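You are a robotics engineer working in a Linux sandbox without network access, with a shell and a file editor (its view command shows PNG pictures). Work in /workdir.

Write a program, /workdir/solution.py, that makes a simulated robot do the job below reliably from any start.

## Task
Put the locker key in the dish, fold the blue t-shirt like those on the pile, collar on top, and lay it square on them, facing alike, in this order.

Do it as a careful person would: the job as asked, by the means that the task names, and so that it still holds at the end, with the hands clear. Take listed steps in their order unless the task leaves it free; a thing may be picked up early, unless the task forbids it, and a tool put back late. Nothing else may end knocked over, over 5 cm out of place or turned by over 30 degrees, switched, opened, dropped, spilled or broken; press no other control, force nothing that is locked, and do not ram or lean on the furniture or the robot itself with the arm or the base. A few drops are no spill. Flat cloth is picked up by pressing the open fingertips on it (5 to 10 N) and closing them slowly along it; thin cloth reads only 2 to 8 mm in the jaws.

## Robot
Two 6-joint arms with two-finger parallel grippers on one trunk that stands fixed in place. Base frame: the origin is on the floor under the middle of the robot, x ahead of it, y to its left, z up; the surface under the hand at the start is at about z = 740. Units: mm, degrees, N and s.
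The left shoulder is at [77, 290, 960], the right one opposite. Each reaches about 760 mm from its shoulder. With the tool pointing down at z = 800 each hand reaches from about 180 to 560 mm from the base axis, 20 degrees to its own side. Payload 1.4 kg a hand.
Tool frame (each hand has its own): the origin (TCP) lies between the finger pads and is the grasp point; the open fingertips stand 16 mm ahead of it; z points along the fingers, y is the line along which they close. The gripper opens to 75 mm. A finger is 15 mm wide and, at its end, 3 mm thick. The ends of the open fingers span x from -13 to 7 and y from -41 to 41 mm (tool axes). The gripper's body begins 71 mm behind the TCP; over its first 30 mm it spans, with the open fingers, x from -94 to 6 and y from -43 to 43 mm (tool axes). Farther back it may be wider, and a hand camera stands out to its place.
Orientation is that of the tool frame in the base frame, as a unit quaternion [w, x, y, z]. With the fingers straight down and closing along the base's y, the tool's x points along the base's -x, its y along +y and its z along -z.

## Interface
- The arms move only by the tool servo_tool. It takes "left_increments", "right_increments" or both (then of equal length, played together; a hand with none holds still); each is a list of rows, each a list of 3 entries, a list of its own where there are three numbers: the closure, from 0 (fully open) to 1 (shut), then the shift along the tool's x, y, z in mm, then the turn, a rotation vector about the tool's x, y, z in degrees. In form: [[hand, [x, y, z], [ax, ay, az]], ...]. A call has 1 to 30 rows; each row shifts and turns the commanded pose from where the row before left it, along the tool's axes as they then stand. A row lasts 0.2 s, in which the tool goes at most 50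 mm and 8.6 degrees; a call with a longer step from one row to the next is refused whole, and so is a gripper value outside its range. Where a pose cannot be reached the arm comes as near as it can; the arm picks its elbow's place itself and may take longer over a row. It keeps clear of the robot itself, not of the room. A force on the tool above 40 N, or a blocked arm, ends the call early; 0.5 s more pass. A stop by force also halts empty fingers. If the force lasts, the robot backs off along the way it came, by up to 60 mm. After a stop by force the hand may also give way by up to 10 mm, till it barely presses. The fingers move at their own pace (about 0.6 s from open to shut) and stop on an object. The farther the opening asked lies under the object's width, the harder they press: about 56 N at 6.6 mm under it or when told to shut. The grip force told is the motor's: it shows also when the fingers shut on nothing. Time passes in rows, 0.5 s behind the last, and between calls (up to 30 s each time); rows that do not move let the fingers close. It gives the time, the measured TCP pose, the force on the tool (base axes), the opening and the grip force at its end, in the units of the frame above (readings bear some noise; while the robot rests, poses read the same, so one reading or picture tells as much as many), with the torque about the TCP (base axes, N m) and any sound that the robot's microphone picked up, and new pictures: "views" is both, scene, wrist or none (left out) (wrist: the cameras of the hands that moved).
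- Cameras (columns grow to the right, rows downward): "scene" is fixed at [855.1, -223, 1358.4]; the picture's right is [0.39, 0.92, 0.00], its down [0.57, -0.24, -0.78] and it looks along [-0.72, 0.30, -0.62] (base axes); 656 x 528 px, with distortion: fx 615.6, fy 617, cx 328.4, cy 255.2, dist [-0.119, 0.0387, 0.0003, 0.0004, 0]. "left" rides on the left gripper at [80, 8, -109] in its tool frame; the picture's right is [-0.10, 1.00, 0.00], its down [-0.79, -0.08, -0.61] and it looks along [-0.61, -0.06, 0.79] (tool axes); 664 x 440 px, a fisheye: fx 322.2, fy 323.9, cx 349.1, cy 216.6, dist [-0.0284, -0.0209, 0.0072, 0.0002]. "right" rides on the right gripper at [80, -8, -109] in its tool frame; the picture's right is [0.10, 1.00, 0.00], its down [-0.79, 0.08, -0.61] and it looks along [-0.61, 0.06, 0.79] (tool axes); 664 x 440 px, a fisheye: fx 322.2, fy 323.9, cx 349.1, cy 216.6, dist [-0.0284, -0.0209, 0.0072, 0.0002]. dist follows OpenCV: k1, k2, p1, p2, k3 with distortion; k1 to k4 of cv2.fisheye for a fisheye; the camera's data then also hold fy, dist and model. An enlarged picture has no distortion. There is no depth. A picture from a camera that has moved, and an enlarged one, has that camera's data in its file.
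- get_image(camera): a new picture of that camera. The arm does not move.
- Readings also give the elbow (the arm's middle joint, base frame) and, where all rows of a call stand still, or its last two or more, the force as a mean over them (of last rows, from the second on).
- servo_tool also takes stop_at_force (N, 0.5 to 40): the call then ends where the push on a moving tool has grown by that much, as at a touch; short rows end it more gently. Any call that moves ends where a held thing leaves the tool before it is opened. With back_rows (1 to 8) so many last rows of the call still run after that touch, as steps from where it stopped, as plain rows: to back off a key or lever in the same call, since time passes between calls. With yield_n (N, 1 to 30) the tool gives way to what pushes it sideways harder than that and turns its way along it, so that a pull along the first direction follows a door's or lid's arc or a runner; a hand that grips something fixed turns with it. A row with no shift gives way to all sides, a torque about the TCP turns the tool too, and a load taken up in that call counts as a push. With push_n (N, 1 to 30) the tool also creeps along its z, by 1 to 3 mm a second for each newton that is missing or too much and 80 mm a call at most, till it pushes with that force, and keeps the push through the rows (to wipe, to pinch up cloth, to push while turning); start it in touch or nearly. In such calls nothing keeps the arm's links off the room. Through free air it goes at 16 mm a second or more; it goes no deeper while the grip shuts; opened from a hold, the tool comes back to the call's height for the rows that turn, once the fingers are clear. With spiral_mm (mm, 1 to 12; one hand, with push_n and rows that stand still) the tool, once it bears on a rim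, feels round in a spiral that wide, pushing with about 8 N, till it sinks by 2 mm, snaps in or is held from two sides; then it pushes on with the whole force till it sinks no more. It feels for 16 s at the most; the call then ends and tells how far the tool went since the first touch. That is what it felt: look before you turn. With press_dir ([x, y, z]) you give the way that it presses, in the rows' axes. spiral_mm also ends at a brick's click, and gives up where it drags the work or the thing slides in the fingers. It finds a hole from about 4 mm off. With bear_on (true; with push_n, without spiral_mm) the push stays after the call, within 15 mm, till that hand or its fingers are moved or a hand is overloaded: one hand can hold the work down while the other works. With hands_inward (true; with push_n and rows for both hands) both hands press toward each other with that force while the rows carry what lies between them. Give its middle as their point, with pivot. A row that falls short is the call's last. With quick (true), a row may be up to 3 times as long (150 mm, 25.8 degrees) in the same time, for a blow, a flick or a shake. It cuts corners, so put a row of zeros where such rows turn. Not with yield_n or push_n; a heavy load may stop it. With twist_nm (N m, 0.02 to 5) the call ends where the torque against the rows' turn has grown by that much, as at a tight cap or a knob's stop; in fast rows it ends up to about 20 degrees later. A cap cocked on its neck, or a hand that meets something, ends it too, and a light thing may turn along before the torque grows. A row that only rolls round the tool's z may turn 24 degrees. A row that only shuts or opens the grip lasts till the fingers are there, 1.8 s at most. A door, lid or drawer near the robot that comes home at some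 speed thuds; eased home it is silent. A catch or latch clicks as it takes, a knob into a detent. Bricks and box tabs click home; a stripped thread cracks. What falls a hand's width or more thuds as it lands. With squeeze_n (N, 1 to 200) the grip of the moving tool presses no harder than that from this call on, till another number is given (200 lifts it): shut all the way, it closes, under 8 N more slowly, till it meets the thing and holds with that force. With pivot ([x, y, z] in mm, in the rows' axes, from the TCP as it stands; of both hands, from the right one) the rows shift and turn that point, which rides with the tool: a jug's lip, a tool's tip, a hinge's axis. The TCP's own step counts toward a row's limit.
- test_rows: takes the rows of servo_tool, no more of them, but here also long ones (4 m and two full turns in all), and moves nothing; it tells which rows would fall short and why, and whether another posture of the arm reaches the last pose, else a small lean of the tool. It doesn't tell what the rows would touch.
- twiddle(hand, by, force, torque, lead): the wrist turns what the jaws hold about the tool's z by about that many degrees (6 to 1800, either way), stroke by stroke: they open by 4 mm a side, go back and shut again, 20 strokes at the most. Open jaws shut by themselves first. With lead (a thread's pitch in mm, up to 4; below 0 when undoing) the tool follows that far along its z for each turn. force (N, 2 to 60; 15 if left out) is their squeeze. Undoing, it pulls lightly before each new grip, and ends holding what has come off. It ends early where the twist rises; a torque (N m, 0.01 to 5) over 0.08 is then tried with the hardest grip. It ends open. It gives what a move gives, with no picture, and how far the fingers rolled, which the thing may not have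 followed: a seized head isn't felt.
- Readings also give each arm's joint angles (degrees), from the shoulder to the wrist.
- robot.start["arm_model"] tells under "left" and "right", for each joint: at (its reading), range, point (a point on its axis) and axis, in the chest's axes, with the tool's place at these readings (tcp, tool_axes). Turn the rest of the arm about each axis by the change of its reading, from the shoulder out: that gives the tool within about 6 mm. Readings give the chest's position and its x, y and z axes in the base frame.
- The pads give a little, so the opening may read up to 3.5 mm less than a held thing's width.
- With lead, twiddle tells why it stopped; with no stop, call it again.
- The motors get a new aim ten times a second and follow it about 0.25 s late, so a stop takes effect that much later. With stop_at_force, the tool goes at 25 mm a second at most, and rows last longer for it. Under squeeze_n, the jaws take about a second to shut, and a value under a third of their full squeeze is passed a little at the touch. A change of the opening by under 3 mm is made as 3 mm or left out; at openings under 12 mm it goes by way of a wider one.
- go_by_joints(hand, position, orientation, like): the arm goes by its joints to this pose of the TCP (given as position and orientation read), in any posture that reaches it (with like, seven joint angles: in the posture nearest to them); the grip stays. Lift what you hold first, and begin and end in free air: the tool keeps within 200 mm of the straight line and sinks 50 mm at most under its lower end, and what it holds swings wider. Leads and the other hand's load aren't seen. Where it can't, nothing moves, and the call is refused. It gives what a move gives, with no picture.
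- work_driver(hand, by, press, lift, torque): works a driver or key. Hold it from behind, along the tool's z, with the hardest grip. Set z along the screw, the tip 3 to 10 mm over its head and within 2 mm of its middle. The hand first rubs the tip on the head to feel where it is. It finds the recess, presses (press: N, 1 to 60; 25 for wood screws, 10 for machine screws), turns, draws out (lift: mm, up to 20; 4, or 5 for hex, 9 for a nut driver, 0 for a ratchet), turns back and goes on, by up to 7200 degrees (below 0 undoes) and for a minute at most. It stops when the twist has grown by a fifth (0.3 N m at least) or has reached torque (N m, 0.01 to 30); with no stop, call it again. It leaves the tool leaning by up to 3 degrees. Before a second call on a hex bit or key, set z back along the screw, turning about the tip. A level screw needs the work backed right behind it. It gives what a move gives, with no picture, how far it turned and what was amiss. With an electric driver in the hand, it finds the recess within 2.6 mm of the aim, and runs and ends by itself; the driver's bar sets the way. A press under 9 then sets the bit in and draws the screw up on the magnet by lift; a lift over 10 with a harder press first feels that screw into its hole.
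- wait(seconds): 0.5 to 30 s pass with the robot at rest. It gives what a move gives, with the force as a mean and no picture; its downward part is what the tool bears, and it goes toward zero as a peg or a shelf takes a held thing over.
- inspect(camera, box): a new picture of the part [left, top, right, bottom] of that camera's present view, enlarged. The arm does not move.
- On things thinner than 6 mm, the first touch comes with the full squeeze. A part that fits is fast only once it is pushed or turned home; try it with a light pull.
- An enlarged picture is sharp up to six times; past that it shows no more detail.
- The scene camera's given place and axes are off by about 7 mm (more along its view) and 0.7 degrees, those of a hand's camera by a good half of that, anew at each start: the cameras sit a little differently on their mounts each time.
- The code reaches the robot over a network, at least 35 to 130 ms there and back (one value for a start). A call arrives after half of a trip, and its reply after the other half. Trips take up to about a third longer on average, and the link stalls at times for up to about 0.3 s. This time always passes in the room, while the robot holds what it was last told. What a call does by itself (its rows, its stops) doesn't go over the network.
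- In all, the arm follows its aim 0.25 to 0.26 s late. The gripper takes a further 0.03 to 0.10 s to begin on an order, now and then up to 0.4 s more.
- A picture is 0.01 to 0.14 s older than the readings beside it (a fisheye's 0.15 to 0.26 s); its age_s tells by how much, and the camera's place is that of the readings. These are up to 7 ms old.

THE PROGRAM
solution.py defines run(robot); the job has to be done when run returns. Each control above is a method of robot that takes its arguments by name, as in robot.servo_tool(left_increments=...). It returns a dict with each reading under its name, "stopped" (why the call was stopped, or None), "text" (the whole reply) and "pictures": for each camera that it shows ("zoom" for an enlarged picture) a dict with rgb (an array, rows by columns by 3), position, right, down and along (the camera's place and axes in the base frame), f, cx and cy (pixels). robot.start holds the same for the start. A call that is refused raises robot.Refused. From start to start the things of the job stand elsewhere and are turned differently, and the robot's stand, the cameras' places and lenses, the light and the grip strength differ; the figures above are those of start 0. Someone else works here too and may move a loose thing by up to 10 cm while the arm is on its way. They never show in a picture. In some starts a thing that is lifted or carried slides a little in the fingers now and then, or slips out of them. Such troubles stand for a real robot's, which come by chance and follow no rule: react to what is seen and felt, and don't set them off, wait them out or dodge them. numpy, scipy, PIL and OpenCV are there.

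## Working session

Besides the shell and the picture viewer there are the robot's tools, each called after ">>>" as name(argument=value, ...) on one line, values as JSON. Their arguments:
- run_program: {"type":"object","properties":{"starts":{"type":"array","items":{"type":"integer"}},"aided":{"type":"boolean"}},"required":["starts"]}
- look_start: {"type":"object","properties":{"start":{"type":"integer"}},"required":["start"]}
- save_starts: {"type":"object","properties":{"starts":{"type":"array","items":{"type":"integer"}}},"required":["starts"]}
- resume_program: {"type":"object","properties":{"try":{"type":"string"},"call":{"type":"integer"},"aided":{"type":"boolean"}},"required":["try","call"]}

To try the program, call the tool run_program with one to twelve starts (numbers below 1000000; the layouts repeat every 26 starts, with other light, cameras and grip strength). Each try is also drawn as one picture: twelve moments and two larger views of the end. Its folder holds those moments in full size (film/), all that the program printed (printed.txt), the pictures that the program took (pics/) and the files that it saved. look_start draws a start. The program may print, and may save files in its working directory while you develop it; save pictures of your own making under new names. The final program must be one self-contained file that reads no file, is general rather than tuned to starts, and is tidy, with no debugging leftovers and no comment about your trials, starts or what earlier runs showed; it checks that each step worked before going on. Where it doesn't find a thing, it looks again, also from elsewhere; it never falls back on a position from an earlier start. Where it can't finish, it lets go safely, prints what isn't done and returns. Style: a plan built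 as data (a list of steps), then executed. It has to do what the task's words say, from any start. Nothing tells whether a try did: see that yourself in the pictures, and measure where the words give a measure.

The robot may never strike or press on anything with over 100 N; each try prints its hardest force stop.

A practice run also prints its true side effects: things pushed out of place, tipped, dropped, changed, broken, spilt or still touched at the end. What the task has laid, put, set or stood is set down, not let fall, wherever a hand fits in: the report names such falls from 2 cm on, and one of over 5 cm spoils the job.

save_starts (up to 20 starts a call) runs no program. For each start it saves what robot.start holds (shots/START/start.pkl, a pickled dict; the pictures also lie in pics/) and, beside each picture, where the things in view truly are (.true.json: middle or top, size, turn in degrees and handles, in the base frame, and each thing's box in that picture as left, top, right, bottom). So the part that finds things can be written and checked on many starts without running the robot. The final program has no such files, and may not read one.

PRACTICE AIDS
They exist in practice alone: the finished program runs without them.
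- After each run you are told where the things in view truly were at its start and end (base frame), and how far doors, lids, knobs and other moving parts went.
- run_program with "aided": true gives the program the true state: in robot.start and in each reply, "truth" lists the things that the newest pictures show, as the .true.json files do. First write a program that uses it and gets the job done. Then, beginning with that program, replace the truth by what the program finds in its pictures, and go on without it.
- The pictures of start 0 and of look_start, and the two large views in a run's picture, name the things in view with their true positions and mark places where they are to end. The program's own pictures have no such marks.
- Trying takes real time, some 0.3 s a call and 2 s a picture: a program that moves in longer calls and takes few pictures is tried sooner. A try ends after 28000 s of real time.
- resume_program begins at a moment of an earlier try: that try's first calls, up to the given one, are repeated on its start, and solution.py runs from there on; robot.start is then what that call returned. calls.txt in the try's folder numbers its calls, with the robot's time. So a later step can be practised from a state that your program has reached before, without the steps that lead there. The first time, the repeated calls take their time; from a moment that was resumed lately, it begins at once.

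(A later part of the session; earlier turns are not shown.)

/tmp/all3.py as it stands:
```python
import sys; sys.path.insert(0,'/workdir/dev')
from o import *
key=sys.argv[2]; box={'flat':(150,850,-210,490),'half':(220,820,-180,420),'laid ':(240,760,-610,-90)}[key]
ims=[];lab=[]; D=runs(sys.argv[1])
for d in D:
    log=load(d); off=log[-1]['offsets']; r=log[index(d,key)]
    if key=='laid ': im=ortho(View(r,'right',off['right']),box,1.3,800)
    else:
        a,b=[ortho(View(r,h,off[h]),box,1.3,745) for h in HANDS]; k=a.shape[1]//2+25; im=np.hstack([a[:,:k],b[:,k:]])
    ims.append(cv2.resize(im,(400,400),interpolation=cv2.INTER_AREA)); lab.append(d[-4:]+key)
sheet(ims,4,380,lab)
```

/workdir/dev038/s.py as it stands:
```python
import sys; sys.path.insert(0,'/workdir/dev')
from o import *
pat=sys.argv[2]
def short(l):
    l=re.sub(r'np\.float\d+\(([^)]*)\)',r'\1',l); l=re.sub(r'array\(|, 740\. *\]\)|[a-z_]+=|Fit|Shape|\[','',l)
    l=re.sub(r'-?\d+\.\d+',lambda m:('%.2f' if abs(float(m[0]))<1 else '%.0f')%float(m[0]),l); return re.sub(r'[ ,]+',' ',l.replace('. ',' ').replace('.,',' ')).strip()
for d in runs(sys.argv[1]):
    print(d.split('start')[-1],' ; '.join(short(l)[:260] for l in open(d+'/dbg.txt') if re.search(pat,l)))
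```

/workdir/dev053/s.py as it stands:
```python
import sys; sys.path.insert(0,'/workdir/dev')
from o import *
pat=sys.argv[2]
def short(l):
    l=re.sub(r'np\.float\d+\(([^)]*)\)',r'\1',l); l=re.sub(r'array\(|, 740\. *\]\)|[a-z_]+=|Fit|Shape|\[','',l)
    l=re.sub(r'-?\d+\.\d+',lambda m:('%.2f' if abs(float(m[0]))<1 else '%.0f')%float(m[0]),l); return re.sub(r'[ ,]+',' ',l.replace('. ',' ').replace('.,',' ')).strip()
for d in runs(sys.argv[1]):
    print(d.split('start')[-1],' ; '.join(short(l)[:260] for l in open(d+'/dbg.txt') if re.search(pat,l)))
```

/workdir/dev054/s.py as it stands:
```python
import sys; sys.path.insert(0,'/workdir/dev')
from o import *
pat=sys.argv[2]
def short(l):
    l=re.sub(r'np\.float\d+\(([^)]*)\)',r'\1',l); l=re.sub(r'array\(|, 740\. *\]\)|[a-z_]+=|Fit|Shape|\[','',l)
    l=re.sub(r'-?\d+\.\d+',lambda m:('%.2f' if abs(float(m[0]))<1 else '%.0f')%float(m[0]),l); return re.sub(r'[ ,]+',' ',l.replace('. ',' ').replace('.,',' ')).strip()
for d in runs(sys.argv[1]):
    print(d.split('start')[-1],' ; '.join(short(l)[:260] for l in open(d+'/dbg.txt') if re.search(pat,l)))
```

```bash
cd /workdir; python3 dev/s.py 058 'TROUBLE|STOP|^lay |^reach' | cut -c1-250; python3 dev/tr.py 058 lf | grep -v laid0; python3 /tmp/all3.py 058 'laid '; grep -B4 -A2 TROUBLE runs/057_start1296/dbg.txt | cut -c1-220
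```

```text
1300 reach 144 184 -6 ; lay 0 -17 ; lay 1 -11
1301 reach 134 174 -6 ; lay 0 -20 ; lay 1 -4
1302 reach 118 189 -7 ; lay 0 16 ; lay 1 5
1304 reach 143 186 -7 ; lay 0 -2 ; TROUBLE a part of the shirt sticks out ; TROUBLE a part of the shirt sticks out
1307 reach 137 183 -5 ; lay 0 -14 ; lay 1 -7
1316 reach 144 182 -4 ; lay 0 -11
1319 reach 146 185 -7 ; lay 0 -13
1321 reach 147 187 -4 ; lay 0 -12
1322 reach 158 176 -2 ; lay 0 22 ; lay 1 -13
1323 reach 140 182 -5 ; lay 0 -38 ; lay 1 4
1325 reach 122 188 -3 ; lay 0 -7
1339 reach 136 187 -6 ; lay 0 -2
1300 lay 0 -217,137 -190,-138 136,-132 137,130 | neck 150,0,41 | top 50 hem 2,64
1300 lay 1 -208,147 -190,-138 134,-132 144,132 | neck 153,-4,41 | top 49 hem 17,70
1300 laid -207,148 -190,-132 134,-148 145,136 | neck 165,-3,41 | top 39 hem 17,74
1301 lay 0 -185,132 -182,-134 127,-122 137,117 | neck 154,-4,41 | top 48 hem 91,80
1301 lay 1 -170,124 -178,-137 128,-126 147,110 | neck 157,-9,41 | top 51 hem 86,78
1301 laid -170,127 -186,-131 138,-137 155,119 | neck 169,-11,41 | top 43 hem 86,81
1302 lay 0 -159,125 -167,-132 136,-140 160,130 | neck 163,-7,41 | top 47 hem 135,136
1302 lay 1 -167,129 -164,-137 139,-136 155,128 | neck 160,-2,44 | top 47 hem 123,134
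1302 laid -166,130 -163,-132 140,-144 155,130 | neck 162,1,42 | top 45 hem 123,136
1304 lay 0 -290,81 -170,-140 135,-134 153,140 | neck 156,10,41 | top 66 hem -170,-273
1304 laid -290,81 -170,-140 146,-141 157,137 | neck 169,7,41 | top 64 hem -170,-273
1307 lay 0 -201,99 -198,-138 145,-114 162,104 | neck 156,-6,41 | top 47 hem 58,95
1307 lay 1 -174,113 -194,-138 126,-132 177,84 | neck 165,-11,41 | top 55 hem 58,95
1307 laid -173,119 -195,-130 147,-132 178,114 | neck 172,-14,41 | top 46 hem 58,96
1316 lay 0 -179,128 -185,-144 135,-126 154,113 | neck 153,-11,41 | top 46 hem 112,91
1316 laid -179,131 -186,-150 147,-142 156,125 | neck 163,-11,41 | top 40 hem 113,93
1319 lay 0 -181,122 -195,-142 144,-110 157,120 | neck 164,-7,41 | top 45 hem 40,84
1319 laid -192,115 -190,-147 158,-126 158,124 | neck 176,-8,41 | top 40 hem 40,85
1321 lay 0 -190,107 -200,-144 128,-133 145,136 | neck 141,-6,41 | top 49 hem 69,84
1321 laid -188,110 -200,-137 133,-143 145,137 | neck 156,-1,41 | top 49 hem 69,85
1322 lay 0 -156,119 -172,-129 141,-125 168,119 | neck 162,2,41 | top 53 hem 25,73
1322 lay 1 -183,119 -176,-130 141,-123 149,124 | neck 153,6,41 | top 49 hem -15,56
1322 laid -183,121 -165,-136 134,-133 156,119 | neck 160,6,41 | top 48 hem -15,55
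1323 lay 0 -199,134 -181,-144 143,-140 132,147 | neck 160,-1,41 | top 44 hem 105,114
1323 lay 1 -162,145 -179,-144 164,-115 148,122 | neck 170,-18,41 | top 48 hem 129,121
1323 laid -162,147 -176,-143 146,-155 156,129 | neck 175,-20,41 | top 38 hem 131,122
1325 lay 0 -169,147 -177,-136 139,-131 156,130 | neck 153,-13,49 | top 46 hem 143,130
1325 laid -169,148 -173,-137 139,-147 156,130 | neck 159,-11,45 | top 44 hem 143,131
1339 lay 0 -174,123 -170,-133 142,-140 150,135 | neck 162,-2,41 | top 44 hem 120,108
1339 laid -174,125 -171,-128 138,-160 162,125 | neck 170,-4,41 | top 42 hem 121,111
#5 t=23.2 (5s) l | l [ 282 -220  845] e[ 3 -1  4] F[ 2 -3  1] g75.0 | r [ 306 -439 1263] e[ 1 -2  2] F[ 0 -1  1] g75.0  
key [ 267.1 -203.   752. ] 70.0
#6 t=24.5 (1s)  | l [ 274 -211  787] e[ 3 -1 12] F[-2  6  2] g60.0 | r [ 306 -439 1263] e[ 1 -2  2] F[-1 -1  1] g75.0  
#7 t=25.7 (1s)  | l [ 272 -206  766] e[ 4  1 15] F[1 0 0] g60.0 | r [ 306 -439 1263] e[ 1 -2  2] F[-1  0  0] g75.0 stopped in row 3 (left hand): the force on the tool passed its limit at 40 N (the readings are from after
TROUBLE the arm stopped: stopped in row 3 (left hand): the force on the tool passed its limit at 40 N (the readings are from after the stop); the commanded pose is now the measured one
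#8 t=27.3 (1s)  | l [ 271 -202  881] e[ -1   3 -16] F[-2  8 -2] g60.0 | r [ 306 -439 1263] e[ 1 -2  2] F[-1 -1  0] g75.0  ['stops so far: 1, the hardest at 40 N']
#9 t=28.1 (0s)  | l [ 272 -202  882] e[  0   3 -15] F[ 0  1 -3] g60.0 | r [ 306 -439 1263] e[ 1 -2  2] F[0 0 0] g75.0  ['stops so far: 1, the hardest at 40 N']
--
#13 t=40.2 (4s) l | l [ 280 -220  846] e[2 0 6] F[ 1 -2  1] g75.0 | r [ 308 -440 1266] e[ 3 -3  5] F[0 0 2] g75.0  ['stops so far: 1, the hardest at 40 N']
key [ 267.2 -203.1  752. ] 70.0
#14 t=41.4 (1s)  | l [ 275 -212  789] e[ 4 -2 14] F[ 1 -2  2] g60.0 | r [ 308 -440 1265] e[ 3 -3  5] F[ 0 -1  1] g75.0  ['stops so far: 1, the hardest at 40 N']
#15 t=42.7 (1s)  | l [ 272 -208  766] e[ 5 -1 17] F[1 0 1] g60.0 | r [ 308 -440 1266] e[ 3 -3  5] F[0 0 0] g75.0 stopped in row 3 (left hand): the force on the tool passed its limit at 40 N (the readings are from after t
TROUBLE the arm stopped: stopped in row 3 (left hand): the force on the tool passed its limit at 40 N (the readings are from after the stop); the commanded pose is now the measured one
#16 t=44.3 (1s)  | l [ 272 -203  882] e[  0   3 -15] F[-3  8 -3] g60.0 | r [ 308 -440 1266] e[ 3 -3  5] F[1 0 0] g75.0  ['stops so far: 2, the hardest at 40 N']
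#17 t=45.0 (1s)  | l [ 271 -204  883] e[  0   3 -14] F[ 0  1 -2] g60.0 | r [ 308 -440 1266] e[ 3 -3  5] F[-1 -1  0] g75.0  ['stops so far: 2, the hardest at 40 N']
--
at (array([ 512. , -404.8,  740. ]), np.float64(-73.1105611555015)) (array([ 502., -350.,  740.]), -62.0)
drag [111. 150.  62.]
#66 t=185.7 (3s)  | l [278 374 910] e[ 0 -1 -1] F[ 1  0 -1] g33.4 | r [ 574 -525  833] e[18 -8 19] F[-3  2  1] g0.0  ['stops so far: 2, the hardest at 40 N']
#67 t=189.7 (5s)  | l [278 374 910] e[ 0 -1 -1] F[1 0 0] g33.4 | r [ 595 -444  812] e[19 -6 21] F[-5  1  3] g0.0 stopped in row 17 (right hand): the force on the tool passed its limit at 40 N (the readings are from after
TROUBLE the arm stopped: stopped in row 17 (right hand): the force on the tool passed its limit at 40 N (the readings are from after the stop); the commanded pose is now the measured one
#68 t=191.3 (2s)  | l [278 374 910] e[ 0 -1 -1] F[0 1 1] g33.4 | r [ 591 -442  940] e[-1  1 -5] F[10 -2  4] g0.0  ['stops so far: 3, the hardest at 40 N']
#69 t=193.9 (2s)  | l [278 374 910] e[ 0 -1 -1] F[0 1 0] g33.4 | r [ 304 -433 1263] e[-1  4  2] F[ 1  2 -1] g75.0  ['stops so far: 3, the hardest at 40 N']
```

View /workdir/view/s.png

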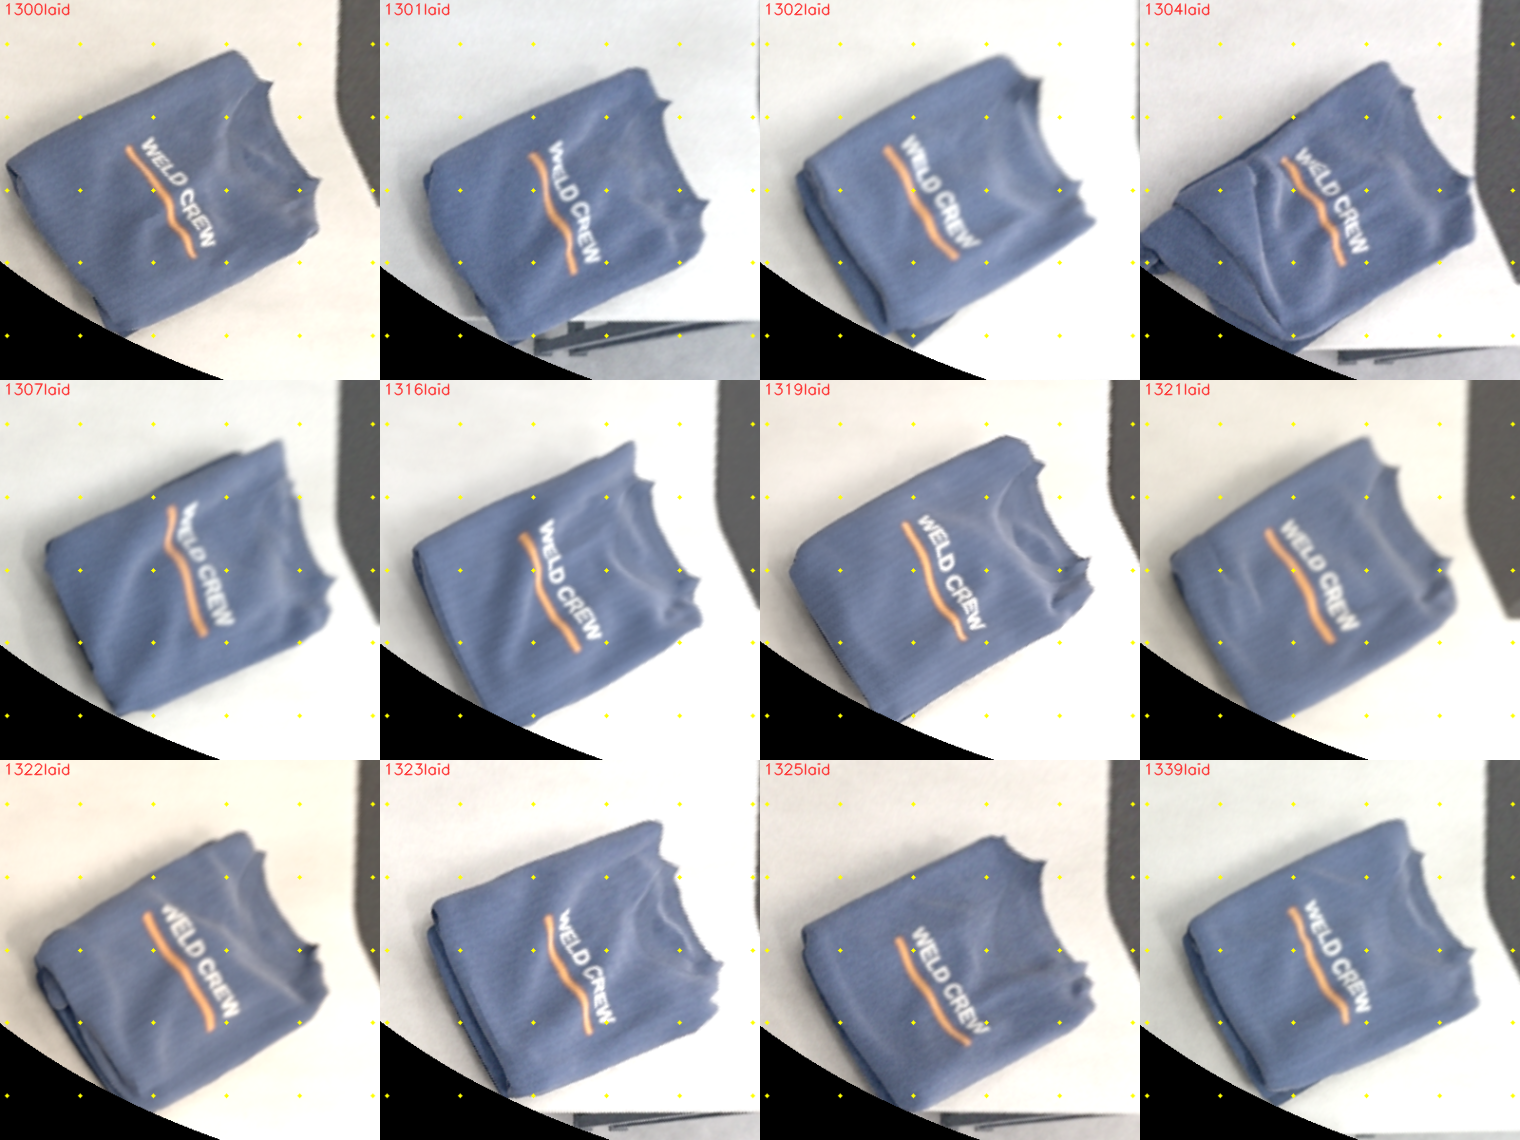

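```bash
cd /workdir; ls dev; wc -l dev/*.py; cat dev/job.py
```

```text
ba.py
ba2.py
base.py
bo.py
c.py
c2.py
c3.py
c4.py
cal.pkl
cal.py
chain.py
dbg.py
e1.py
e10.py
e11.py
e12.py
e13.py
e14.py
e15.py
e16.py
e17.py
e2.py
e3.py
e4.py
e5.py
e6.py
e7.py
e8.py
e9.py
en.py
exp.py
fake.py
final.sh
head.py
job.py
job_019.py
job_021.py
job_strip.py
kin.py
lag.py
lean.py
lib.py
m.py
mk.py
mk.sh
mkres.py
mkres2.py
mont.py
mos.py
o.py
old022
old023
old027
old035
ortho0.py
p.py
p2.py
pb.sh
pe.py
ph.py
pl.py
ps.py
pu.py
push.py
push_019.py
push_021.py
pv.py
q.py
res.py
rg.py
rg2.py
rg3.pkl
rg3.py
s.py
search.py
see.py
sh.py
shape.py
show.py
sk.py
sn.py
st.py
sz.py
t.py
t2.py
t3.py
t4.py
t5.py
t6.py
tr.py
true_off.pkl
u.py
v.py
vis.py
vis2.py
x.py
x15.sh
xp.sh
zz.py
    39 dev/ba.py
    41 dev/ba2.py
   350 dev/base.py
    16 dev/bo.py
    27 dev/c.py
    32 dev/c2.py
    61 dev/c3.py
     8 dev/c4.py
    65 dev/cal.py
    43 dev/chain.py
    21 dev/dbg.py
     9 dev/e1.py
    10 dev/e10.py
    26 dev/e11.py
    11 dev/e12.py
    37 dev/e13.py
    51 dev/e14.py
    53 dev/e15.py
    41 dev/e16.py
    16 dev/e17.py
    24 dev/e2.py
    15 dev/e3.py
    21 dev/e4.py
    24 dev/e5.py
    30 dev/e6.py
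    28 dev/e7.py
    26 dev/e8.py
     9 dev/e9.py
     8 dev/en.py
     1 dev/exp.py
    49 dev/fake.py
     6 dev/head.py
   575 dev/job.py
   291 dev/job_019.py
   323 dev/job_021.py
   264 dev/job_strip.py
    29 dev/kin.py
    11 dev/lag.py
    20 dev/lean.py
   186 dev/lib.py
    20 dev/m.py
     9 dev/mk.py
    25 dev/mkres.py
    22 dev/mkres2.py
    17 dev/mont.py
    25 dev/mos.py
    44 dev/o.py
    28 dev/ortho0.py
    18 dev/p.py
    29 dev/p2.py
    11 dev/pe.py
     9 dev/ph.py
    19 dev/pl.py
    18 dev/ps.py
    14 dev/pu.py
   109 dev/push.py
    55 dev/push_019.py
    92 dev/push_021.py
    38 dev/pv.py
    16 dev/q.py
     2 dev/res.py
    27 dev/rg.py
    27 dev/rg2.py
    36 dev/rg3.py
     8 dev/s.py
    29 dev/search.py
   159 dev/see.py
    12 dev/sh.py
    89 dev/shape.py
    18 dev/show.py
    20 dev/sk.py
    10 dev/sn.py
    27 dev/st.py
     6 dev/sz.py
    17 dev/t.py
    17 dev/t2.py
     8 dev/t3.py
    10 dev/t4.py
    12 dev/t5.py
    15 dev/t6.py
    31 dev/tr.py
    14 dev/u.py
    30 dev/v.py
    16 dev/vis.py
     7 dev/vis2.py
    38 dev/x.py
    10 dev/zz.py
  4210 total


# ---------------------------------------------------------------- the job
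def outlook(tip, roll, lean):
    return Way(vec(*tip), roll, 0., vec(*lean, 0))


CORNERS = dict(left=outlook((308, 429, 1244), -55, (53, 1)), right=outlook((308, -429, 1244), 55, (53, -1)))
OVER_RIGHT = dict(left=outlook((230, 140, 1120), -3, (12, -25)), right=outlook((345, -221, 1319), -88, (61, -4)))
OVER_LEFT = dict(left=outlook((345, 221, 1319), 88, (61, 4)), right=outlook((230, -140, 1120), 3, (12, 25)))
LANE = 140.                                     # the y along which the shirt is spread
STRIPE_LINE, SHOULDER_LINE = 604., 726.         # the x at which its stripe and its shoulders then lie
DISH_ASIDE = 485.                               # the y at which the dish is clear of the spread shirt
PILE_NEAR = Fit(vec(502, -350, TABLE), -62., 1.)    # where both hands reach over the pile
PILE_HEIGHT, SHIRT_HEIGHT = 39., 30.
PINCH_INSET = 22.                               # from the first fold to where the left hand pinches
PULL = 4.5                                      # with which the hands draw apart, so that the shirt hangs smooth
LAYING = [  # the hands over the pile: to the left, height, step, turn, forward, and their share of a correction
    (-100, 534, 45, -4, -22, 1), (-100, 535, 45, -4, -22, 1), (-100, 536, 45, -4, -22, 1),  # the shirt comes to rest
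    (-85, 504, 40, -4, -22, 1), (5, 350, 35, -5, -27, 1),                           # its left sleeve touches down
    (40, 312, 25, -6, 13, 1), (232, 287, 35, -3, 5, 1),                             # its left side is drawn smooth
    (205, 267, 35, -2.5, 0, .8), (-5, 182, 30, 0, -7, .4), (-132, 14, 30, 3.2, -13, 0)]     # its chest is laid on that


def pair(stations, apart, roll=0., right_roll=0., pull=0.):
    """Way points for both hands at the ends of a level line: (x, y, height, turn, step) of its middle."""
    ways = {h: [] for h in HANDS}
    for x, y, z, turn, step in stations:
        for h in HANDS:
            tip = vec(x, y, TABLE + 5 + z) + SIDE[h] * apart / 2 * toward(turn + 90)
            ahead, wanted = bearing(h, tip), roll + turn + right_roll * (h == 'right')
            ways[h].append(Way(tip, np.clip(wanted, ahead - 108, ahead + 108),
                               force=SIDE[h] * pull * toward(turn + 90), step=step))
    return ways


def laying(piles, along, apart, correction=0.):
    """Way points that lay the hanging shirt to and fro; each hand goes by its own sight of the pile."""
    ways = {}
    for h, pile in piles.items():
        stations = [(*placed(pile, along + forward + share * correction, leftward)[:2], z + PILE_HEIGHT,
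                     pile.angle + 90 + turn, step) for leftward, z, step, turn, forward, share in LAYING]
        *early, late, last = pair(stations, apart, -90, pull=PULL)[h]
        ways[h] = early + [late._replace(force=.6 * late.force),
                           last._replace(force=0 * Z, lean=30 * toward(pile.angle + 90))]
    return ways


class Job:
    def __init__(self, robot):
        self.arms = Arms(robot)
        self.front = None                                   # the x of the table's near edge
        self.seen = []                                      # the newest pictures
        self.knob = self.dish = self.dish_home = self.pile = self.pile_home = None
        self.half = None                                    # where the doubled shirt has its fold
        self.under, self.slack = None, 0.                   # the pile under the laid shirt; the slack in its chest
        self.label = Fit(STRIPE_TO_MIDDLE * X, 0., 1.)      # the pile as seen from the stripe on its top
        self.laid = False                                   # whether the shirt is on the pile

    # ------------------------------------------------------------ shared moves
    def look(self, **ways):
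        self.arms.move(**ways, rest=2, settle=True, views='wrist')
        self.seen = [View(self.arms.now, h, self.arms.offsets[h]) for h in ways]
        self.arms.resync()
        return self.seen

    def look_round(self):
        return [view for poses in (OVER_LEFT, OVER_RIGHT, CORNERS) for view in self.look(**poses)]

    def holds(self, *hands):
        for h in hands:
            if not .3 < self.arms.gap(h) < 25:
                raise Trouble('the %s hand has no cloth' % h)

    def carry(self, **ways):
        self.arms.move(**ways, jolts=2)
        self.holds(*ways)

    def let_go(self, *hands):
        """Opens a little; the fingers then swing upright as they rise, so that no fold stays hung on them."""
        ways = {}
        for h in hands:
            w = self.arms.way[h]._replace(grip=.65)
            across = toward(w.roll + 90)
            swung = w._replace(lean=w.lean - 1.4 * (w.lean @ across) * across, grip=.55)
            ways[h] = [raised(w, 1.5), w, raised(w, 1.5), raised(w, 22, step=12), raised(swung, 40),
                       raised(swung, 50, roll=w.roll + 14), raised(swung, 60, roll=w.roll - 14),
                       Way(w.tip + 130 * Z, w.roll)]
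        self.arms.move(**ways)

    def pinch(self, force=6., thick=1., **grasps):
        """Pinches the cloth up from just above it; a hand that gets too little tries harder, and clear of the edge."""
        missed = dict(grasps)
        for press, least in zip(np.linspace(force, 10, 3), (thick, thick, 0)):
            self.arms.pinch(**missed, force=press)
            dbg('gaps', [self.arms.gap(h) for h in grasps])  # DEV
            missed = {h: w for h, w in missed.items() if self.arms.gap(h) < least}
            if not missed:
                break
            again = {h: w._replace(tip=w.tip + 10 * X * (w.tip[0] < self.front + 45), grip=w.grip - .08)
                     for h, w in missed.items()}
            self.arms.move(**{h: [raised(w, 4, grip=1.), raised(w, 6), raised(w, 6), raised(again[h], 35)]
                              for h, w in missed.items()})
            missed = again
        self.holds(*grasps)

    def take(self, choices, **how):
        """Pinches the cloth up with the first of these grasps that the arms can take."""
        for grasps in choices:
            if self.arms.clear(**{h: [raised(w, 170), w, w._replace(force=-7 * Z)] for h, w in grasps.items()}):
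                dbg('choice', [(round(w.roll), round(norm(w.lean))) for w in grasps.values()])  # DEV
                self.arms.move(**{h: [raised(w, 170), raised(w, 70)] for h, w in grasps.items()})
                return self.pinch(**how, **grasps)
        raise Trouble('the arms cannot take the cloth there')

    def stand_clear(self):
        """Sets down what the hands hold and takes them out of the way."""
        arms = self.arms
        busy = [h for h in HANDS if arms.way[h].grip > .9 and arms.gap(h) > .3]
        lowered = {}
        for h in busy:
            w = arms.way[h]
            spot = vec(max(w.tip[0], self.front + 40), w.tip[1], 0)
            height = min(w.tip[2] - TABLE, 20 if arms.gap(h) > 25 else 60)
            lowered[h] = [Way(level(spot, w.tip[2] - TABLE)), Way(level(spot, height), step=30)]
        if busy:
            arms.move(**lowered)
            self.let_go(*busy)
        low = {h: raised(w, 130, step=30) for h, w in arms.way.items() if w.tip[2] < TABLE + 130}
        if low:
            arms.move(**low)
        for h in sorted(HANDS, key=lambda h: -SIDE[h] * arms.way[h].tip[1]):
            arms.move(**{h: CORNERS[h]})

    def survey(self):
        views = [View(self.arms.now, h) for h in HANDS if h in self.arms.now.get('pictures', ())] + self.look_round()
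        self.arms.offsets = calibrate(views)
        self.front = table_edge(views[-6:])
        dbg('survey', self.front, self.arms.offsets)  # DEV

    # ------------------------------------------------------------ the key and the dish
    def see_dish(self, near):
        """The dish from close by, and that picture; where it is gone, it is sought from afar."""
        grip = float(self.arms.way['left'].grip > .9)
        for _ in range(3):
            view, = self.look(left=upright('left', level(near, 140), 0., grip))
            dish = Map([view], View.dark, 23.).fit(DISH, near, 130, span(0, 45, 3))
            dbg('dish', near, dish)  # DEV
            if dish.score > .45 and norm(dish.at - level(near)) < 50:
                return dish, view
            near = dish.at if dish.score > .45 else find_dish(self.look(left=CORNERS['left']._replace(grip=grip))).at
        raise Trouble('the dish is not in sight')

    def pick_key(self, hand, knob):
        """Lifts the key by its knob; tells how its blade stands to the hand."""
        arms, roll = self.arms, bearing(hand, knob)
        for _ in range(3):
            view, = self.look(**{hand: raised(upright(hand, knob, roll, 0.), 75)})
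            seen = knob_pixel(view)
            if seen is None:
                raise Trouble('the key is not under the hand')
            was, knob = knob, view.ground(seen, knob[2] + 2)[0] - 2 * Z
            if norm(knob - was) < 25:
                break
        blade = blade_heading(view, knob)
        dbg('key', knob, blade)  # DEV
        off = wrap(blade - roll, 180)
        roll += off - np.clip(off, -40, 40)
        grasp = upright(hand, knob + (hand == 'right') * 3 * Z - 2 * Z, roll, .2)
        arms.move(**{hand: [raised(grasp, 50), raised(grasp, 12, step=20)]})
        arms.creep(hand, grasp)
        arms.squeeze(hand, 1.)
        if not 26 < arms.gap(hand) < 38:
            arms.squeeze(hand, .2)
            raise Trouble('the key is not in the fingers')
        arms.move(**{hand: raised(grasp, 75, grip=1.)})
        return blade - roll

    def set_key(self, hand, goal, blade):
        """Sets the key down with its middle at the goal."""
        arms, roll = self.arms, bearing(hand, goal)
        down = upright(hand, goal + 10 * Z - 12 * toward(roll + blade), roll, 1.)
        arms.move(**{hand: [raised(down, 75), raised(down, 12, step=20)]})
        if arms.gap(hand) < 15:
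            raise Trouble('the key has left the fingers')
        arms.creep(hand, down)
        arms.squeeze(hand, .38)
        arms.move(**{hand: [raised(down, 50, grip=.38, step=25), raised(down, 160, grip=.38)]})

    def key_into_dish(self):
        views = self.look(**CORNERS)
        dish, knob = find_dish(views), find_key(views)
        if knob is None:
            knob = find_key(self.look_round())
        if knob is None:
            raise Trouble('the key is not in sight')
        ahead = bearing('left', knob)
        if not can_reach('left', knob, ahead, 28 * toward(ahead)):
            spot = free_spot(views, self.front)
            self.set_key('right', spot, self.pick_key('right', knob))
            seen = find_key(self.look(right=CORNERS['right']))
            knob = level(spot, 12) if seen is None else seen
        if norm(level(knob) - dish.at) > 40:
            blade = self.pick_key('left', knob)
            self.arms.move(left=upright('left', level(dish.at, 95), 0., 1.))
            dish, _ = self.see_dish(dish.at)
            self.set_key('left', level(dish.at, 4), blade)
        self.dish = self.dish_with_key(dish.at)

    def dish_with_key(self, near):
        dish, view = self.see_dish(near)
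        self.knob = find_key([view])
        if self.knob is None or abs((self.knob - dish.at) @ rot(Z, dish.angle))[:2].max() > 42:
            raise Trouble('the key is not in the dish')
        return dish

    def slide_dish(self, goal, near_enough):
        """Draws the dish along by its rim, away from the key's knob, until it is seen at the goal."""
        arms, radii = self.arms, itertools.cycle((52, 64, 40))
        radius = next(radii)
        for _ in range(6):
            dish = self.dish
            if norm(dish.at - goal) < near_enough:
                return
            roll = wrap(dish.angle, 90)
            side = toward(roll + 90) * (-1 if (self.knob - dish.at) @ toward(roll + 90) > 11 else 1)
            rim = upright('left', level(dish.at, 10) + radius * side, roll, .42)
            end = upright('left', rim.tip + goal - dish.at + 6 * unit(goal - dish.at), roll, 1.)
            arms.move(left=[raised(rim, 60), rim._replace(step=20)], rest=1)
            dbg('rim', arms.tip('left') - rim.tip)  # DEV
            if arms.tip('left')[2] < rim.tip[2] + 12:
                arms.squeeze('left', 1.)
            if 1 < arms.gap('left') < 15:
                arms.move(left=end._replace(step=30), rest=1)
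            else:
                radius = next(radii)
            arms.squeeze('left', .65)
            arms.move(left=raised(arms.way['left'], 50, step=25))
            self.dish = self.dish_with_key(arms.way['left'].tip - 52 * side)
        if norm(self.dish.at - goal) > 2 * near_enough:
< truncated lines 429-503 >
...e pile, a push at a time, until it is seen at the goal within so many mm and degrees."""
        in_vain = []

        def off(pile, other):
            return max(norm(pile.at - other.at) / tolerance[0], abs(pile.angle - other.angle) / tolerance[1])
        for count in range(10):
            if off(self.pile, goal) < 1 + .08 * count:
                return
            was = self.pile
            pushes = next_pushes(was, goal, min(self.front + 90, goal.at[0]), leftmost, not self.laid, in_vain)
            if not pushes:
                break
            if not self.laid: dbg('drag', np.round([pushes[0].point.real, np.degrees(np.angle(pushes[0].way)), pushes[0].amount]))  # DEV
            push, expected = self.push_pile(pushes) if self.laid else self.drag_pile(pushes[0])
            self.see_pile(expected)
            dbg('at', self.pile[:2], goal[:2])  # DEV
            if off(self.pile, was) < .25 * off(expected, was):
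                in_vain.append(push)
        if off(self.pile, goal) > 2.2:
            raise Trouble('the pile does not come where it should')

    def fetch_pile(self):
        self.see_pile(self.pile or Fit(vec(540, -480, TABLE), 0., 1.))
        self.pile_home = self.pile_home or self.pile
        self.slide_pile(PILE_NEAR, -120, (18, 6))

    def pile_back(self):
        if self.pile_home:
            self.see_pile(self.pile)
            self.slide_pile(self.pile_home._replace(at=placed(self.pile_home, 0, 3)), 0, (15, 10))
            self.arms.move(right=CORNERS['right'])

    # ------------------------------------------------------------ the shirt
    def find_corner(self, outline, near, radius, angle, looks):
        """A corner of the hem, from the first of these looks that shows it well."""
        fits = []
        for poses in looks:
            fits.append(Map(self.look(**poses)).fit(outline, near, radius, span(angle, 21, 3)))
            dbg('corner', fits[-1])  # DEV
            if fits[-1].score > .7:
                break
        best = max(fits, key=lambda fit: fit.score)
        if best.score < .52:
            raise Trouble('a corner of the hem is not in sight')
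        return best

    def take_hem(self):
        """The right hand takes the near corner of the hem."""
        arms, along_edge = self.arms, outlook((max(self.front + 85, 260), -100, 1100), 40, (11, 26))
        corner = self.find_corner(NEAR_HEM_CORNER, vec(self.front + 50, 230, 0), 150, -87,
                                  [dict(right=along_edge), dict(right=OVER_LEFT['right']), dict(left=CORNERS['left'])])
        arms.move(right=Way(vec(max(self.front + 90, 330), -50, 950), 45, .4))
        self.take(dict(right=upright('right', placed(corner, 20, inset), bearing('right', corner.at) + turn, .4))
                  for inset, turn in ((26, -23), (30, -3), (34, 12), (48, 0), (62, 0), (80, 0)))

    def spread(self):
        """Draws the hem out until the left hand can take its other corner, lifts the shirt and lays it flat."""
        arms, near = self.arms, self.arms.way['right']
        end = level((max(near.tip[0], 285), near.tip[1] - 376), 60)
        self.carry(right=[raised(near, 40), Way(end + vec(-10, 170, 0), near.roll), Way(end, 90)])
        expected = level(end) + 445 * toward(69)
        corner = self.find_corner(FAR_HEM_CORNER, expected, 90, -35, [dict(left=way) for way in (
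            CORNERS['left'], sighting('left', expected, -20, 400.), OVER_LEFT['left'])])
        far = upright('left', placed(corner, 22, -22), corner.angle, .4)
        arms.move(left=raised(far, 70))
        self.pinch(left=far)
        for path in ([(430, 250, 47), (330, 560, 47), (330, 705, 40), (330, 706, 40)],
                     [(560, 690, 47), (620, 650, 47), (665, 595, 45), (680, 560, 40), (270, 200, 35), (268, 25, 35)]):
            self.carry(**pair([(x, LANE, z, 0, step) for x, z, step in path], 460, 0, 120))
        self.let_go(*HANDS)

    def fold_in_half(self):
        """Lifts the shirt by both sides at its waist, so that it hangs double, and lays it down chest up."""
        views = self.look(**CORNERS)
        stripe, top = find_stripe(views, vec(600, LANE, 0), 0., shortest=100.), Map(views)
        if not stripe or norm(stripe.at - vec(605, LANE, TABLE)) > 90 or abs(stripe.angle) > 25:
            raise Trouble('the shirt does not lie flat, chest up')
        # The long side shows the body's heading better than the stripe does; a shirt that lies short holds slack.
        side = top.extent(placed(stripe, -180, 0), stripe.angle + 90, 290, 30)
        shoulder = placed(stripe, top.extent(placed(stripe, 0, 110), stripe.angle, 260, 30), 110)
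        slack = np.clip(SHOULDER_LINE - shoulder[0], -35, 35)
        stripe = stripe._replace(angle=.85 * stripe.angle + np.clip(.21 * (HALF_BODY - side), -5, 5) - .055 * slack)
        shift = np.clip((STRIPE_LINE - stripe.at[0] + side - HALF_BODY) / 2, -18, 18)
        line = placed(stripe, shift - STRIPE_TO_WAIST, 0)
        dbg('slack', slack, side)  # DEV
        reach = {h: top.extent(line, stripe.angle + 90 * SIDE[h], 275) for h in HANDS}
        dbg('flat', stripe, reach)  # DEV
        self.take([{h: upright(h, line + (reach[h] - 20) * toward(stripe.angle + 90 * SIDE[h]), stripe.angle + 90, .4)
                    for h in HANDS}])
        x, y, _ = line
        self.half = Fit(vec(max(331, self.front + 40), LANE, TABLE), -5., 1.)
        apart = max(sum(reach.values()) - 30, 445)
        self.carry(**pair([(x, y, 60, stripe.angle, 30), (x + 30, LANE, 410, 0, 40)], apart, 90))
        ways = pair([(*placed(self.half, d, 0)[:2], z, self.half.angle, step) for d, z, step in
                     ((min(370, 715 - self.half.at[0]), 385, 47), (100, 100, 47), (0, 14, 25))], apart, 90)
        for h in HANDS:
            ways[h][-1] = ways[h][-1]._replace(lean=30 * toward(self.half.angle))
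        self.carry(**ways)
        self.let_go(*HANDS)

    def sight_pile(self):
        """The pile as each hand sees it from near where it will lay the shirt."""
        self.see_pile(self.pile)
        pile = self.pile
        stripe, seen = placed(pile, -STRIPE_TO_MIDDLE, 0), {}
        dbg('mark', Fit(stripe, pile.angle, 1))  # DEV
        target = placed(pile, -STRIPE_TO_MIDDLE, -40) + PILE_HEIGHT * Z
        for h in ('right', 'left'):
            views = self.look(**{h: sighting(h, target, pile.angle, 300.)})
            seen[h] = find_stripe(views, stripe, pile.angle, PILE_HEIGHT) or pile._replace(at=stripe)
            dbg('sight', seen[h])  # DEV
            if h == 'right':
                self.arms.move(right=CORNERS['right'])
        angle = np.mean([pile.angle] + [s.angle for s in seen.values()])
        return {h: Fit(s.at + STRIPE_TO_MIDDLE * toward(angle), angle, 1.) for h, s in seen.items()}

    def sight_half(self):
        """The doubled shirt's stripe and neck, how far it reaches behind and ahead of the stripe, and its skew."""
        far = self.look(**CORNERS)
        stripe = find_stripe(far, placed(self.half, 125, 0), self.half.angle, 8.)
        if not stripe:
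            raise Trouble('the shirt does not lie doubled, chest up')
        top = Map(far, height=6.)
        crease = top.fit([(0, 160), (0, -160)], placed(stripe, -125, 0), 40, span(self.half.angle, 12, 1))
        axis = Fit(stripe.at, (stripe.angle + crease.angle) / 2, 1.)
        back = top.extent(placed(axis, 0, -REAR_INSET), axis.angle + 180, 180)
        dbg('half', stripe, crease.angle, crease.score, back)  # DEV
        if crease.score < .5 or not 90 < back < 175:
            raise Trouble('the shirt does not lie doubled')
        left, right = self.look(left=sighting('left', placed(axis, -62, 10), axis.angle, 370.),
                                right=sighting('right', placed(axis, 175, -90), axis.angle))
        chest = find_stripe([left], axis.at, axis.angle, 8.) or axis
        shoulders = Map([right], height=5.)
        neck = shoulders.fit(NECKLINE, placed(axis, STRIPE_TO_NECK, 0), 44, span(axis.angle, 14, 2), 6)
        dbg('close', chest, neck)  # DEV
        if neck.score < .55:
            neck = axis._replace(at=placed(axis, STRIPE_TO_NECK, 0))
        angle = (axis.angle + 2 * heading(neck.at - chest.at)) / 3
        chest, neck = chest._replace(angle=angle), neck._replace(angle=angle)
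        back = (back + Map([left], height=8.).extent(placed(chest, 0, -REAR_INSET), angle + 180, 180)) / 2
        front = STRIPE_TO_NECK - 70 + shoulders.extent(placed(neck, -70, -FORE_INSET), angle, 100)
        dbg('reach', back, front, angle)  # DEV
        return chest, neck, back, front, heading(neck.at - chest.at) - crease.angle

    def fold_onto_pile(self):
        """Lifts the doubled shirt along the line of its right fold and lays it so that both sides go under."""
        piles = self.sight_pile()
        chest, neck, back, front, skew = self.sight_half()
        hem = STRIPE_TO_HEM - 2 * back
        ahead = min(front - 22, np.clip(hem - 28, 130, 165))    # on both layers if that is near enough to the shoulder
        inward = np.clip(3.2 * (skew + .5), -9, 16)    # the side folds are to run square to the first one
        dbg('inward', inward)  # DEV
        rear = placed(chest, PINCH_INSET - back, inward - REAR_INSET)
        fore = placed(neck, ahead - STRIPE_TO_NECK, -FORE_INSET)
        roll = chest.angle
        self.take((dict(left=Way(rear, roll - a, .5, lean * toward(roll - a)),
                        right=upright('right', fore, roll + b, .25))
                   for a, b in ((0, 0), (12, 0), (15, 12), (24, 20), (32, 28), (42, 36))
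                   for lean in (14, 25, 36)), force=8., thick=2.9)
        grasps = dict(self.arms.way)
        apart = norm(fore - grasps['left'].tip) + 8
        x, y, _ = (rear + fore) / 2
        ways = pair([(x, y, 100, roll + 90, 30), (x - 30, y - 10, 400, roll + 70, 40),
                     (x - 60, y - 60, 550, roll + 55, 40)], apart, -90, pull=PULL)
        for h, grasp in grasps.items():
            ways[h][0] = raised(grasp, 100, grip=1., force=ways[h][0].force, step=30)
            ways[h][1] = ways[h][1]._replace(lean=grasp.lean)
        self.carry(**ways)
        self.lay_square(piles, (ahead - STRIPE_TO_NECK + PINCH_INSET) / 2, apart)
        self.let_go(*HANDS)
        self.slack, self.under = 8 + .4 * (165 - ahead), piles['right']

    def lay(self, ways):
        self.carry(**{h: w[:3] for h, w in ways.items()})
        self.laid = True
        self.carry(**{h: w[3:] for h, w in ways.items()})

    def lay_square(self, piles, along, apart):
        """Lays the shirt and looks along its near edge; if its left side has come down askew, it is laid again."""
        arms, ways = self.arms, laying(piles, along, apart)
        self.lay(ways)
        arms.move(left=arms.way['left'], rest=1, views='wrist')
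        lead = corner_lead(View(arms.now, 'left', arms.offsets['left']), piles['left'])
        dbg('lay', 0, lead)  # DEV
        if not -14 < lead < 8:
            self.carry(**{h: [w[-2], w[-3]._replace(tip=(w[-3].tip + w[-2].tip) / 2 + 130 * Z), w[3]]
                          for h, w in ways.items()})
            self.lay(laying(piles, along, apart, np.clip(-1 - lead, -25, 35)))
            arms.move(left=arms.way['left'], rest=1, views='wrist')  # DEV
            dbg('lay', 1, corner_lead(View(arms.now, 'left', arms.offsets['left']), piles['left']))  # DEV

    def smooth_collar(self):
        """The collar has sagged in the air; the open fingertips draw it forward, which smooths the chest."""
        arms, pile = self.arms, self.under
        arms.move(left=CORNERS['left'])
        self.look(right=sighting('right', placed(pile, 30, 0) + 60 * Z, pile.angle, 380.)); dbg('laid0', self.slack)  # DEV
        first = upright('right', placed(pile, LENGTH / 2 - 60, 0) + (PILE_HEIGHT + 12) * Z, pile.angle, 0.)
        length = min(self.slack, 30.) + 10
        ways = [first._replace(tip=first.tip + d * toward(pile.angle)) for d in np.linspace(0, length, 5)]
        arms.move(right=[raised(first, 80), raised(first, 28, step=20)])
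        arms.shove('right', [raised(first, k) for k in (18, 9, 0, 0, 0)] + ways + ways[-1:] * 4,
                   downward(0, 0, 0, 2, 4) + [2 * toward(pile.angle) - 4 * Z] * 7 + downward(2, 0))
        dbg('drawn', (arms.tip('right') - first.tip) @ rot(Z, pile.angle), length)  # DEV
        arms.move(right=[raised(ways[-1], 25, step=12), raised(ways[-1], 110)])

    def check_pile(self):
        """Looks whether the shirt lies square on the pile, and notes where its stripe is on it."""
        stripe = self.see_stripe(self.pile)
        beyond = borders(self.seen, self.pile, PILE_HEIGHT) - vec(LENGTH, WIDTH, LENGTH, WIDTH) / 2
        dbg('laid', beyond)  # DEV
        label = Fit((self.pile.at - stripe.at) @ rot(Z, stripe.angle), self.pile.angle - stripe.angle, 1.)
        dbg('label', label)  # DEV
        if norm(label.at - STRIPE_TO_MIDDLE * X) > 45 or abs(label.angle) > 14:
            raise Trouble('the shirt does not lie square on the pile')
        self.label = label
        if beyond.max() > 50:
            raise Trouble('a part of the shirt sticks out')


Step = namedtuple('Step', 'name act tries tidies', defaults=(False,))
PLAN = [
    Step('look over the table', Job.survey, 2),
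    Step('put the key in the dish', Job.key_into_dish, 4),
    Step('make room by moving the dish aside', Job.dish_aside, 2),
    Step('take the shirt by its hem', Job.take_hem, 3),
    Step('spread the shirt', Job.spread, 1),
    Step('bring the pile within reach of both hands', Job.fetch_pile, 2),
    Step('fold the shirt in half', Job.fold_in_half, 2),
    Step('fold its sides under and lay it on the pile', Job.fold_onto_pile, 2),
    Step('smooth its collar', Job.smooth_collar, 1),
    Step('make sure that it lies square', Job.check_pile, 2),
    Step('put the pile back', Job.pile_back, 2, tidies=True),
    Step('put the dish back', Job.dish_back, 2, tidies=True),
]


def attempt(job, step):
    """Whether the step came out right in one of its tries; after each failure the hands let go and stand clear."""
    for _ in range(step.tries):
        try:
            dbg('==', step.act.__name__)  # DEV
            step.act(job)
            return True
        except (Trouble, job.arms.robot.Refused) as trouble:
            print('Could not %s: %s.' % (step.name, trouble))
            dbg('TROUBLE', trouble)  # DEV
        for _ in range(2):
            with contextlib.suppress(Trouble, job.arms.robot.Refused):
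                job.stand_clear()
                break
    return False


def run(robot):
    job, undone = Job(robot), []
    for step in PLAN:
        if (undone and not step.tidies) or not attempt(job, step):
            undone.append(step.name)
        save(job.arms)  # DEV
    with contextlib.suppress(Exception): job.look(**CORNERS); job.see_pile(job.pile); dbg('end'); zoom(job); save(job.arms)  # DEV
    print('Not done: %s.' % '; '.join(undone) if undone else 'Done.')
```

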